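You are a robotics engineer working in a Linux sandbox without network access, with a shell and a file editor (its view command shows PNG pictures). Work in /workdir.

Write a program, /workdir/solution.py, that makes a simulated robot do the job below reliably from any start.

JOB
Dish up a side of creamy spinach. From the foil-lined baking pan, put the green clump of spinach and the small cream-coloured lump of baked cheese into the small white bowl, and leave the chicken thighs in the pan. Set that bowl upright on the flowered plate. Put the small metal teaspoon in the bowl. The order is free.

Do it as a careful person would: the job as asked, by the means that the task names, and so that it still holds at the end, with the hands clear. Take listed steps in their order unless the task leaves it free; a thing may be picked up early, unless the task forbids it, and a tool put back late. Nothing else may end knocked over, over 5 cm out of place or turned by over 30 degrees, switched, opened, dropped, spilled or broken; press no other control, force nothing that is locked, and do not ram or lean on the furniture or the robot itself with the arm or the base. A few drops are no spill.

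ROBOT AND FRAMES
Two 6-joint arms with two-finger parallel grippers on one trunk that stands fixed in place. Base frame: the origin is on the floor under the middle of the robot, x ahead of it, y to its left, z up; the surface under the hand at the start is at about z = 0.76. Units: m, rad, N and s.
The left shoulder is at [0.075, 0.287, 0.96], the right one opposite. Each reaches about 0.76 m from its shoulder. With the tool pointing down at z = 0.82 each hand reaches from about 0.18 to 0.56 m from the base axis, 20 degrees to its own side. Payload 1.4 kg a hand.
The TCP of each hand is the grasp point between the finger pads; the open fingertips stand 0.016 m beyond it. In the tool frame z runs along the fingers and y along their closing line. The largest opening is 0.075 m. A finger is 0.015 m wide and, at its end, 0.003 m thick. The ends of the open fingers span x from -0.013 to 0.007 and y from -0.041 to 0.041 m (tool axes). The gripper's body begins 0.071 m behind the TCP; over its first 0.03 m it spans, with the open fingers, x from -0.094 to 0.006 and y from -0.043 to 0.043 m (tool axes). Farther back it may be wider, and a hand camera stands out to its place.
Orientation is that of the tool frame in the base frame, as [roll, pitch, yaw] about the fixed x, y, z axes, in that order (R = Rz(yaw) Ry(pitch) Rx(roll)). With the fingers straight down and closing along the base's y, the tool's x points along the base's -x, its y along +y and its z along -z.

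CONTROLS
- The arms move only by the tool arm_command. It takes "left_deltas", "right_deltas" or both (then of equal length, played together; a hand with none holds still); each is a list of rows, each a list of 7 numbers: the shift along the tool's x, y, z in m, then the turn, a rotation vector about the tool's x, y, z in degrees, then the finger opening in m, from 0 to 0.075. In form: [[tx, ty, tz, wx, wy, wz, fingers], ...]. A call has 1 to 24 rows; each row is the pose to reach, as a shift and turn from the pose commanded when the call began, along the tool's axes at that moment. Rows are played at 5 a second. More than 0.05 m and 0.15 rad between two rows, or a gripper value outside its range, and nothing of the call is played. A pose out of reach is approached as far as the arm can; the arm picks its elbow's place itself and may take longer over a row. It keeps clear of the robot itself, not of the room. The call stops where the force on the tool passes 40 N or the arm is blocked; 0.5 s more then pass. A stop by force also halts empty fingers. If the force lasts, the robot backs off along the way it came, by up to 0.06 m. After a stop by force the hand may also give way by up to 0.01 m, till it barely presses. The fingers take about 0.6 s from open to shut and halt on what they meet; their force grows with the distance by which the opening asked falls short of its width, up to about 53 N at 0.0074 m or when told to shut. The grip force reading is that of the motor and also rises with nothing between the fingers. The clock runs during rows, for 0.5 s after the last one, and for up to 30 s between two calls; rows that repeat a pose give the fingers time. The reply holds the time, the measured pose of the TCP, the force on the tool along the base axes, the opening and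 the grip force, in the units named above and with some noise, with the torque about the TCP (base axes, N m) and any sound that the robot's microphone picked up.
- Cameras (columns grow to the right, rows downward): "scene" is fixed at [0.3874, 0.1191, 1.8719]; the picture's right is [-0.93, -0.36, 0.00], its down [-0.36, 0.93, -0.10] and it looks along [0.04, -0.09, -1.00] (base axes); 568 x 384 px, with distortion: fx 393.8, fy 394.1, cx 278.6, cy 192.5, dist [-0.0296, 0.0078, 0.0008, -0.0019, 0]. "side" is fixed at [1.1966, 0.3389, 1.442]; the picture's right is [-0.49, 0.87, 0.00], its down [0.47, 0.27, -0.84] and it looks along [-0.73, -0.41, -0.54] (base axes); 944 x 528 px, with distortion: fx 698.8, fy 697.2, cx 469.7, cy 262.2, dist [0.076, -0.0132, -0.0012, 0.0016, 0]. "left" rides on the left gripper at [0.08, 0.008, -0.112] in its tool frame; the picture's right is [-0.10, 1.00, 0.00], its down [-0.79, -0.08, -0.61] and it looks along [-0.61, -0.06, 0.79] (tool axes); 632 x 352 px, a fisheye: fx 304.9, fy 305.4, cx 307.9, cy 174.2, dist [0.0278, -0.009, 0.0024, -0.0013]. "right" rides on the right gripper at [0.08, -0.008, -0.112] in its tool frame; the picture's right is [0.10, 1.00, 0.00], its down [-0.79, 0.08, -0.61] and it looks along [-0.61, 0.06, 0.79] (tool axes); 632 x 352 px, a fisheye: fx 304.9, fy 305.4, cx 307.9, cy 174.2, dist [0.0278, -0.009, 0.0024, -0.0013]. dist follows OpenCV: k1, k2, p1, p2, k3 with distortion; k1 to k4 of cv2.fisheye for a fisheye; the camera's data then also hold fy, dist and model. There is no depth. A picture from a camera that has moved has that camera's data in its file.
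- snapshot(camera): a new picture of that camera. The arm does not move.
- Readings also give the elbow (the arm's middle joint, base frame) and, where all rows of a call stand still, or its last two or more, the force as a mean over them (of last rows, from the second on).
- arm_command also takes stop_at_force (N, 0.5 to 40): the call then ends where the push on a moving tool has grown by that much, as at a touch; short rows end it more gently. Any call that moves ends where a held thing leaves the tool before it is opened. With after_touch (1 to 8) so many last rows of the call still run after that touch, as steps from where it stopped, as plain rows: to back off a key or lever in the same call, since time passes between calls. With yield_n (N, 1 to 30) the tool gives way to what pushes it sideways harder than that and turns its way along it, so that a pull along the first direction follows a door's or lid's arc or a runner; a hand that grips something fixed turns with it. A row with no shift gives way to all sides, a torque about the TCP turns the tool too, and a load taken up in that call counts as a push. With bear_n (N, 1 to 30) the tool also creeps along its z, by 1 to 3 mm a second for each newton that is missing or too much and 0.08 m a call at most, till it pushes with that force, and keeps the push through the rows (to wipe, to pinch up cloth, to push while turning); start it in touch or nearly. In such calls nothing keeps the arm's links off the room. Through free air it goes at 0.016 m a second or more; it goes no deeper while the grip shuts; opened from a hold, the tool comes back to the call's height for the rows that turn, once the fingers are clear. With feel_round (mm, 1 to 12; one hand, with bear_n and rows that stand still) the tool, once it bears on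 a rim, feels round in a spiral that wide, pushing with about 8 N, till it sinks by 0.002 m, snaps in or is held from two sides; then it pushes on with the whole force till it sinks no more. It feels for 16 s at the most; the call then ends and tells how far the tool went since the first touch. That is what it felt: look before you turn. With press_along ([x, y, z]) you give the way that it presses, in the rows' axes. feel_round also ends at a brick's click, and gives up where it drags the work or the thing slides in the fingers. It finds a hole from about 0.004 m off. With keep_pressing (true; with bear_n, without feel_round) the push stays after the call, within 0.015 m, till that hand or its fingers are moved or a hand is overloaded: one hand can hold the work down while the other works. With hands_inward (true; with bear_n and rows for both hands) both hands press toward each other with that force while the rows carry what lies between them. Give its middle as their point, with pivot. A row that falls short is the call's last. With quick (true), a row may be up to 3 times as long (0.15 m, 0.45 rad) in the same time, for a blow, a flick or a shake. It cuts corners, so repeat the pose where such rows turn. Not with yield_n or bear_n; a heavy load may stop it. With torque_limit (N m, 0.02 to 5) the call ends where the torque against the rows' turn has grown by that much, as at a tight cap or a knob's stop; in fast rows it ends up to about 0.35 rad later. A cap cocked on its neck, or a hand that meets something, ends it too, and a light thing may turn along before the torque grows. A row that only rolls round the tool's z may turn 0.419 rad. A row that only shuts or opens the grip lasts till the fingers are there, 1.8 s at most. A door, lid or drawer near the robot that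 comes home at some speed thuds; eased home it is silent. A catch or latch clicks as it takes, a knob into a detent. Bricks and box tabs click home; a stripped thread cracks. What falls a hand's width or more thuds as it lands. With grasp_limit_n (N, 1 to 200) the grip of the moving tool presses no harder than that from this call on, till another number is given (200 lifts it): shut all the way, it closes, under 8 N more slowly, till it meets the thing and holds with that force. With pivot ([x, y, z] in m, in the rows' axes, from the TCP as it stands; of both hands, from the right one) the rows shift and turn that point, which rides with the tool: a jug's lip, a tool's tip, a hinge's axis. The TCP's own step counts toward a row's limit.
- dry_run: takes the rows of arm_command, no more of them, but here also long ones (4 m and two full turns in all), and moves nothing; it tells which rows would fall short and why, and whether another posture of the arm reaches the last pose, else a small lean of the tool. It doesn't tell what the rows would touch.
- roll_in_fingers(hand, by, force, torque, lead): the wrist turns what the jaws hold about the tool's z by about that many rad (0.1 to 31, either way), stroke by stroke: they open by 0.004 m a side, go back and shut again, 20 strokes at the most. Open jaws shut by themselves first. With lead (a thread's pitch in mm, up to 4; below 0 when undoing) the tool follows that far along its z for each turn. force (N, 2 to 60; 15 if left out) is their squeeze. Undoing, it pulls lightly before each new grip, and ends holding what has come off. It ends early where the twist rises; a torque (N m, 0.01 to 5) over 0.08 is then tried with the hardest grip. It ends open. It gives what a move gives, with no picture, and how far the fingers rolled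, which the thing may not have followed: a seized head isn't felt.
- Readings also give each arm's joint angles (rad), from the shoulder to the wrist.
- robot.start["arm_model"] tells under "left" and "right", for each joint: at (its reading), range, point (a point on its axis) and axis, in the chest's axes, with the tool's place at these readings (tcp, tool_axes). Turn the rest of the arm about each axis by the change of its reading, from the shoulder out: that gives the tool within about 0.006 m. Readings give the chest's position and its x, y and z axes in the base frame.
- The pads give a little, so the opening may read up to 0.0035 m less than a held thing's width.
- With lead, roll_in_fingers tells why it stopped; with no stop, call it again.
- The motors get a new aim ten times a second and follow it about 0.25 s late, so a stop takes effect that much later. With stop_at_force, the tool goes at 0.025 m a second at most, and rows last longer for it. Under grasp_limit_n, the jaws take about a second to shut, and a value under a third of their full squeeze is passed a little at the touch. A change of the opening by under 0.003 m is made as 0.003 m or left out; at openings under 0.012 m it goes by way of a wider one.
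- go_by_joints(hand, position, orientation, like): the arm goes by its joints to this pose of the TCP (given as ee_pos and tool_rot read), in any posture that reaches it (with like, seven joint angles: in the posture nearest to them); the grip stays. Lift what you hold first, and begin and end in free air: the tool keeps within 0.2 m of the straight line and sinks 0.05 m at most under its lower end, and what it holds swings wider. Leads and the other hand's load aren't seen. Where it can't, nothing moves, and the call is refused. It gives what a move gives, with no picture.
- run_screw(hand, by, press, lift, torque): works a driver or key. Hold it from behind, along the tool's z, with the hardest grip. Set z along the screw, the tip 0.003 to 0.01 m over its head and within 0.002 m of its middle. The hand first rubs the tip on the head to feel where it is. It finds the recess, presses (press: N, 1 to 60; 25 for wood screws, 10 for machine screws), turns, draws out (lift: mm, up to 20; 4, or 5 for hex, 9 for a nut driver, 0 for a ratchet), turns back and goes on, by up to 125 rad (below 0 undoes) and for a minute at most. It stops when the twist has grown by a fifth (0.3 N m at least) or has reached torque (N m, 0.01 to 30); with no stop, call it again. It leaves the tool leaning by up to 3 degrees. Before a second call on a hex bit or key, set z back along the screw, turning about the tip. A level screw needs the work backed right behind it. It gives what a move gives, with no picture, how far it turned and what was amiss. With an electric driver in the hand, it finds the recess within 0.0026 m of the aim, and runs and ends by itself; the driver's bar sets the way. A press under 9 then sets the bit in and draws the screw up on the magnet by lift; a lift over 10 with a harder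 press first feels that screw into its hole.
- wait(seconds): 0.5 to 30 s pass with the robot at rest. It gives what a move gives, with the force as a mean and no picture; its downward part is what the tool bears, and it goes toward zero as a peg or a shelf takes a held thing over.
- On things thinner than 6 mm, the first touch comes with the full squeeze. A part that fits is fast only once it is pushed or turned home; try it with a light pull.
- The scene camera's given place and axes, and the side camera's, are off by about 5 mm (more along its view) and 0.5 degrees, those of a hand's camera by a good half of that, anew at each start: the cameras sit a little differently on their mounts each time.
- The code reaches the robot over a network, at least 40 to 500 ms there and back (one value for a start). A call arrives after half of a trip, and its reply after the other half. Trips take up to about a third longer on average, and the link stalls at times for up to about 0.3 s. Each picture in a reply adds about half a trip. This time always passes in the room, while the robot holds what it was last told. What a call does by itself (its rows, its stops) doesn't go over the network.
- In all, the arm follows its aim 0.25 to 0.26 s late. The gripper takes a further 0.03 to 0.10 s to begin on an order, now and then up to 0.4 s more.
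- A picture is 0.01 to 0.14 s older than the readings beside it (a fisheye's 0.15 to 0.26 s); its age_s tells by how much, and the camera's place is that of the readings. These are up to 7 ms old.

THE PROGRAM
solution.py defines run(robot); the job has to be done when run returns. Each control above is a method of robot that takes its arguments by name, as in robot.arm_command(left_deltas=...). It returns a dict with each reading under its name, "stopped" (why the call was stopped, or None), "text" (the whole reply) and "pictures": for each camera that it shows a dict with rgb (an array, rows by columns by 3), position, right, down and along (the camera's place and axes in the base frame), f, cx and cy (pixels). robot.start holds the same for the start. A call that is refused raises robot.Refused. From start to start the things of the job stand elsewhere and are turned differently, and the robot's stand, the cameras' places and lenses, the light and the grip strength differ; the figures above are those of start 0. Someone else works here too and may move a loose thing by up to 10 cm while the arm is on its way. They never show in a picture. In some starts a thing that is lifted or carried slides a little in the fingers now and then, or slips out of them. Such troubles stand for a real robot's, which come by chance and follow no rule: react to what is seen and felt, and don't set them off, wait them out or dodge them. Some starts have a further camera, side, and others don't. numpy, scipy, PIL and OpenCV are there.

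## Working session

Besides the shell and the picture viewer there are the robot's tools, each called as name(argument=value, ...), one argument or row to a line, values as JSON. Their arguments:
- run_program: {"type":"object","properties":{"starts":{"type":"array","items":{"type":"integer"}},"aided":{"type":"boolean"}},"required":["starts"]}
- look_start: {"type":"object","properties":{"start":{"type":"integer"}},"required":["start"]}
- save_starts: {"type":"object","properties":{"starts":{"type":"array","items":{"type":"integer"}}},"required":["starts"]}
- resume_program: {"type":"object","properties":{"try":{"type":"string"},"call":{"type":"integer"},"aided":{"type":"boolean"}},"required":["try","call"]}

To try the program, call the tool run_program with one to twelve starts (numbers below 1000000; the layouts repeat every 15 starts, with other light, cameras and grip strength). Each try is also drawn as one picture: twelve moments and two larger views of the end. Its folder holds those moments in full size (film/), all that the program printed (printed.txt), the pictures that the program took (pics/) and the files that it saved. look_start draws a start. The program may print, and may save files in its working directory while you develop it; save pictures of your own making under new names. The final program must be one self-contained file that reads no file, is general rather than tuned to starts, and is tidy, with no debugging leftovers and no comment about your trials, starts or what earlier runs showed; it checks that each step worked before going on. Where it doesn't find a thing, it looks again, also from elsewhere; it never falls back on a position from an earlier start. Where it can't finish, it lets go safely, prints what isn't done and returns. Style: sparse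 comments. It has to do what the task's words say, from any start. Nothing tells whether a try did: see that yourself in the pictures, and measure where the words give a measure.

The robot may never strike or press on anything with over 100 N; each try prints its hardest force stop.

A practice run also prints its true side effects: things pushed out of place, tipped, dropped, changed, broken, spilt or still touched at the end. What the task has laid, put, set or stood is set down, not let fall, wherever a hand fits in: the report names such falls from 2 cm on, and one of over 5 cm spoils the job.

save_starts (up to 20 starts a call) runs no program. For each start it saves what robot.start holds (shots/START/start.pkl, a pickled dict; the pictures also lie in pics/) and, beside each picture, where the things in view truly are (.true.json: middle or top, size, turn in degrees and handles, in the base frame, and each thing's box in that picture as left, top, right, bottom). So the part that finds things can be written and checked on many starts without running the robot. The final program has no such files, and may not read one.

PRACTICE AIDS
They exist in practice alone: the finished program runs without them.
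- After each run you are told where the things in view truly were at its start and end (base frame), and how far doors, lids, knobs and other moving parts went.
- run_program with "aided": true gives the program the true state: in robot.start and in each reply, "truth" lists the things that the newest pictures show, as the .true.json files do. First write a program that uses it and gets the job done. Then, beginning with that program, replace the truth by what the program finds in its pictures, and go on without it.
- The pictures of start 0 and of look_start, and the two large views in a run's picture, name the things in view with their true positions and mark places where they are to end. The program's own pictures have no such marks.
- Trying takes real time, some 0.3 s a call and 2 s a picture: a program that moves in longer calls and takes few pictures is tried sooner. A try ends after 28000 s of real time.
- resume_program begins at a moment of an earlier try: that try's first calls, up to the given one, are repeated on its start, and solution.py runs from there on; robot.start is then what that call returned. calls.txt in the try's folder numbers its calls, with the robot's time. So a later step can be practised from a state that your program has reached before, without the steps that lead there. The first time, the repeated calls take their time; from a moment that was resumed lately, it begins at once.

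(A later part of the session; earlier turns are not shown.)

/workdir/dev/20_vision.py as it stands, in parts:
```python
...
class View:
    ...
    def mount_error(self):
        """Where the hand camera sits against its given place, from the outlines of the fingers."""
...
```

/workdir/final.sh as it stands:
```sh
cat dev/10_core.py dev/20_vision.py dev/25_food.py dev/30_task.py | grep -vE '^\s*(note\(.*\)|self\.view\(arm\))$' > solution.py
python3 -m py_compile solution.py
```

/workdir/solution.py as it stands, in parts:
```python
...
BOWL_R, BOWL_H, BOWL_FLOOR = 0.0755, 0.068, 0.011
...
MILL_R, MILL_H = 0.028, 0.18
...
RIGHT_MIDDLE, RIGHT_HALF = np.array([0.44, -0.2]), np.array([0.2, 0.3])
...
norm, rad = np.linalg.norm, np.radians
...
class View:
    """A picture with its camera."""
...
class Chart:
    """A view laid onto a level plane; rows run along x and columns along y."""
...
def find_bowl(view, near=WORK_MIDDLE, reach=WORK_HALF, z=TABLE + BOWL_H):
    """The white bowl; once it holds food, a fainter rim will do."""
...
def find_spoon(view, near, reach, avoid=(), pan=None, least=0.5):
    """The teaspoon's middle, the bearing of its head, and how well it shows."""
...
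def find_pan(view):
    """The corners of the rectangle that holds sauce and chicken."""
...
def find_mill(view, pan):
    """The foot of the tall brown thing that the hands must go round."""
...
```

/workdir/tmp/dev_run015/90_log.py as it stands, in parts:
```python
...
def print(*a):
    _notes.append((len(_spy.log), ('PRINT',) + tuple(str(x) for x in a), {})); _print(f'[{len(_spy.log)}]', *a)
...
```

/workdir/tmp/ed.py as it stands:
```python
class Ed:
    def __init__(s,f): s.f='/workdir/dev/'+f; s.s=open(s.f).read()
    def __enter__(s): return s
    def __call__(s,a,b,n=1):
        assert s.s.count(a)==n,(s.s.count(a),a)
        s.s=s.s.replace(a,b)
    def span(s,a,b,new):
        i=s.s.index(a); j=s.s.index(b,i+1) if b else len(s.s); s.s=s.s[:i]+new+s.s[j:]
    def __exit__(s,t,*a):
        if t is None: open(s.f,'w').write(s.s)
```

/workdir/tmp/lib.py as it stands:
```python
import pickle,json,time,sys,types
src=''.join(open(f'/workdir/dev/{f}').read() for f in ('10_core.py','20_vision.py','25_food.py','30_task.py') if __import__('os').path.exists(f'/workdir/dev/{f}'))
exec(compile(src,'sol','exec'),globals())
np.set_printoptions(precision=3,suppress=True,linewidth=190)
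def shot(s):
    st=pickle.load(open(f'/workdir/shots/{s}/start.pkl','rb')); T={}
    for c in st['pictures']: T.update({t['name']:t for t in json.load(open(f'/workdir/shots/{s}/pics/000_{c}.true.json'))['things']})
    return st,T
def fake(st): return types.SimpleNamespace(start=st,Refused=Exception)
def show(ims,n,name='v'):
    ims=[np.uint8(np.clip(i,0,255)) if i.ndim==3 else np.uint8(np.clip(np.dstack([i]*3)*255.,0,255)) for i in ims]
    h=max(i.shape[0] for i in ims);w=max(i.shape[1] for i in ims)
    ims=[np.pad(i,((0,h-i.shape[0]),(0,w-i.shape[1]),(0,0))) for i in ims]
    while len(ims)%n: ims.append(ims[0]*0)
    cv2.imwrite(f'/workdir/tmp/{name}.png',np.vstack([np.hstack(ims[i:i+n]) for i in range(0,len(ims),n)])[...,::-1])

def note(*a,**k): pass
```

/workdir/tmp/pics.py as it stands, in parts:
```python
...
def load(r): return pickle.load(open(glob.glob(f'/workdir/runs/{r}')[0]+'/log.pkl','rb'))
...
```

View /workdir/runs/016_start150/film.png

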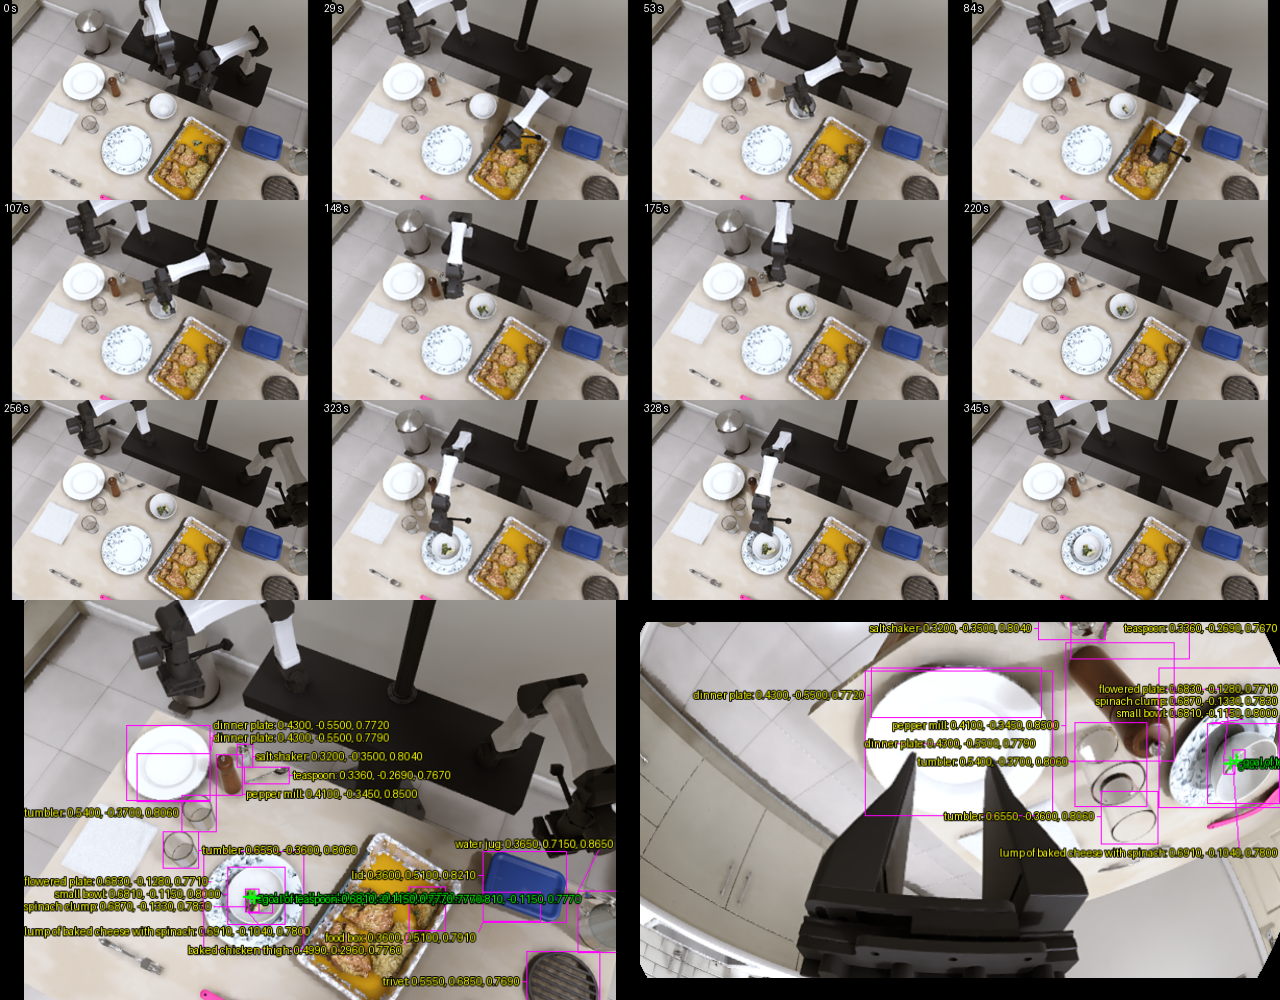

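```bash
cd /workdir; timeout 40 python3 - <<'E'
import sys; sys.path.insert(0,'/workdir/tmp')
from lib import *
import glob
D='runs/016_start150/pics/'
def V(f):
    j=json.load(open(f[:-4]+'.json')); j['rgb']=cv2.imread(f)[...,::-1].copy(); return View(j)
fs=sorted(glob.glob(D+'*scene.png')); print([f[-13:-10] for f in fs])
pan=find_pan(V(fs[1])); ims=[]
for f in [f for f in fs if 90<int(f[-13:-10])<142]:
    v=V(f); m=find_mill(v,pan); b=find_bowl(v); av=[(c,r) for c,r in((m,MILL_R),(b,BOWL_R)) if c is not None]
    print(f[-13:],m,find_spoon(v,RIGHT_MIDDLE,RIGHT_HALF,av,pan,0),find_spoon(v,np.array([.336,-.269]),.02,av,pan,0))
ims=[cv2.resize(Chart(V(D+'123_scene.png'),[.36,-.27],.15,.767,.001).rgb,(352,352))]+[cv2.imread(f)[...,::-1] for f in sorted(glob.glob(D+'*right.png')) if 90<int(f[-13:-10])<135]
show(ims[:6],3)
E
cmp solution.py runs/016_start150/solution.py && echo same
```

```text
['000', '006', '007', '049', '091', '104', '113', '123', '125', '141', '143', '158', '160', '175', '196', '199', '202', '211', '212']
091_scene.png [ 0.424 -0.32 ] (array([ 0.406, -0.186]), np.float64(2.2689280275926285), 0.8238414613036641) (array([ 0.372, -0.183]), np.float64(5.916666164260777), 0.1339919336969174)
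104_scene.png [ 0.424 -0.32 ] (array([ 0.467, -0.42 ]), np.float64(6.126105674500097), 0.6062426715436794) (array([ 0.331, -0.249]), np.float64(2.3911010752322315), 0.6267999540164672)
113_scene.png [ 0.424 -0.32 ] (array([ 0.329, -0.248]), np.float64(2.3911010752322315), 0.6169035708870401) (array([ 0.331, -0.249]), np.float64(2.3911010752322315), 0.6228058612567909)
123_scene.png [ 0.424 -0.32 ] (array([ 0.33 , -0.248]), np.float64(2.3736477827122884), 0.6255021990480071) (array([ 0.33 , -0.249]), np.float64(2.3911010752322315), 0.6343586566435795)
125_scene.png [ 0.424 -0.32 ] (array([ 0.33 , -0.248]), np.float64(2.3736477827122884), 0.6209998276931319) (array([ 0.33 , -0.249]), np.float64(2.3911010752322315), 0.6322840396174878)
141_scene.png [ 0.424 -0.32 ] (array([ 0.33 , -0.248]), np.float64(2.3736477827122884), 0.6171849751221298) (array([ 0.33 , -0.249]), np.float64(2.3911010752322315), 0.6300497838414246)
same
```

View /workdir/tmp/v.png

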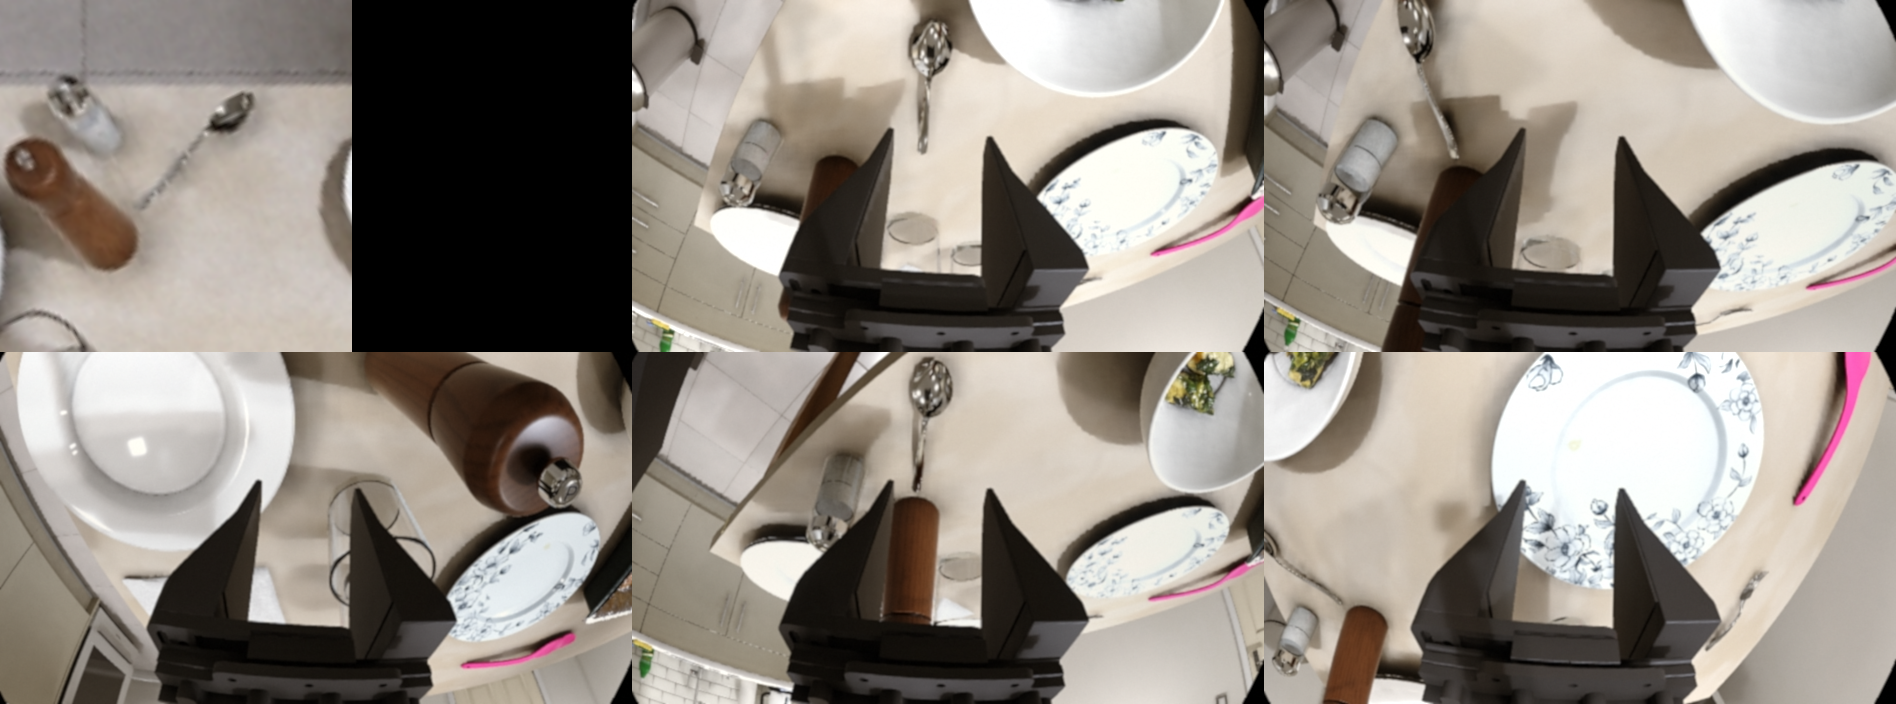

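```bash
cd /workdir; timeout 40 python3 - <<'E'
import sys; sys.path.insert(0,'/workdir/tmp')
from lib import *
import glob
D='runs/016_start150/pics/'
def P(f):
    j=json.load(open(f[:-4]+'.json')); j['rgb']=cv2.imread(f)[...,::-1].copy(); return j
p0=P(D+'000_right.png'); v0=View(p0); R0=Rotation.from_euler('xyz',[-3.14,.005,-3.138]).as_matrix()
M=v0.R.T@R0; off=np.array([.08,-.008,-.112])
def H(p,w,mount):
    v=View(p); R=v.R@M; return View(p,SimpleNamespace(pos=v.pos-R@off,rot=R,width=w,mount=mount))
mount=H(p0,.075,np.zeros(3)).mount_error()[0]
av=[(np.array([.424,-.32]),MILL_R)]
for n,near in (('117',[.329,-.248]),('106',[.467,-.42]),('131',None),('149',None),('166',None),('178',None)):
    v=H(P(D+n+'_right.png'),.045,mount); near=v.tcp[:2] if near is None else np.array(near)
    print(n,near,find_spoon(v,near,.03,av,None,0), find_spoon(v,near,.03,[],None,0))
E
```

```text
117 [ 0.329 -0.248] (array([ 0.338, -0.278]), np.float64(2.3736477827122884), 0.6371805257365567) (array([ 0.338, -0.278]), np.float64(2.408554367752175), 0.7651565828392632)
106 [ 0.467 -0.42 ] (array([ 0.446, -0.426]), np.float64(2.9845130209103035), 0.32580792951137544) (array([ 0.446, -0.426]), np.float64(2.9845130209103035), 0.32580792951137544)
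131 [ 0.586 -0.115] (array([ 0.6  , -0.239]), np.float64(1.4311699866353502), 0.439074813897411) (array([ 0.6  , -0.239]), np.float64(1.4311699866353502), 0.439074813897411)
149 [ 0.591 -0.134] (array([ 0.548, -0.131]), np.float64(4.694935687864746), 0.28845087783828305) (array([ 0.548, -0.131]), np.float64(4.694935687864746), 0.28845087783828305)
166 [ 0.589 -0.133] (array([ 0.548, -0.127]), np.float64(4.729842272904634), 0.3099516671641205) (array([ 0.548, -0.127]), np.float64(4.729842272904634), 0.3099516671641205)
178 [ 0.385 -0.031] (array([ 0.523, -0.02 ]), np.float64(3.1590459461097367), 0.6679297795094963) (array([ 0.523, -0.02 ]), np.float64(3.1590459461097367), 0.6679297795094963)
```

```bash
cd /workdir; python3 - <<'E'
import sys; sys.path.insert(0,'tmp')
from ed import Ed
with Ed('30_task.py') as r:
    r('or norm(found[0] - middle) > 0.03:','or norm(found[0] - middle) > (0.03 if stage else 0.045):')
E
sh final.sh; diff tmp/final_v1.py solution.py; (timeout 40 python3 tmp/replay.py 015_start15 > tmp/r1.txt 2>&1 & timeout 40 python3 tmp/replay.py 014_start6 > tmp/r2.txt 2>&1; wait); cat tmp/r1.txt tmp/r2.txt
python3 -c "
from PIL import Image
ims=[Image.open(f'runs/016_start{s}/film.png').crop((0,600,640,1000)) for s in (151,153,154,157,159,162)]
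o=Image.new('RGB',(1920,800))
for i,m in enumerate(ims): o.paste(m,(i%3*640,i//3*400))
o.save('tmp/v.png')"
```

```text
1036c1036
<             if found is None or abs(wrap(found[1] - head)) > 0.35 or norm(found[0] - middle) > 0.03:
---
>             if found is None or abs(wrap(found[1] - head)) > 0.35 or norm(found[0] - middle) > (0.03 if stage else 0.045):
015_start15
   bowl_gained True 36
   bowl_gained True 75
   spoon_in_bowl True 106
   bowl_on_plate True 135
   review None 135
   returned first differing call 0 of 135 13s
014_start6
   bowl_gained True 35
   bowl_gained True 68
Setback: the teaspoon is not where it was seen
   spoon_in_bowl True 113
   bowl_on_plate True 143
   review None 143
   returned first differing call 0 of 143 13s
```

View /workdir/tmp/v.png

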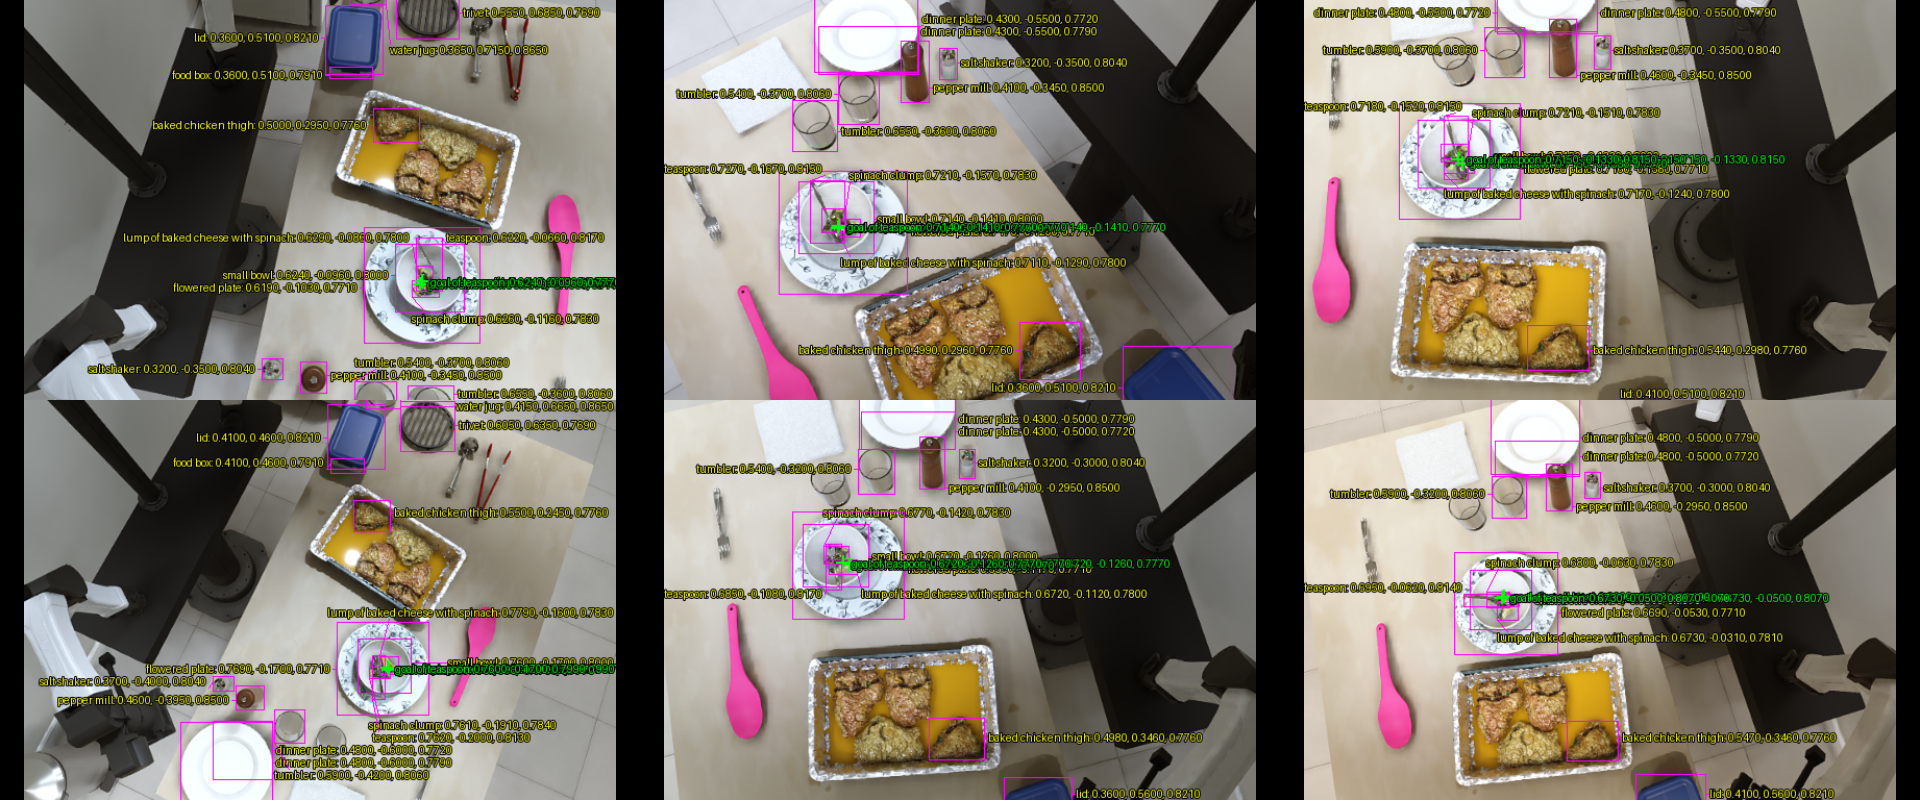

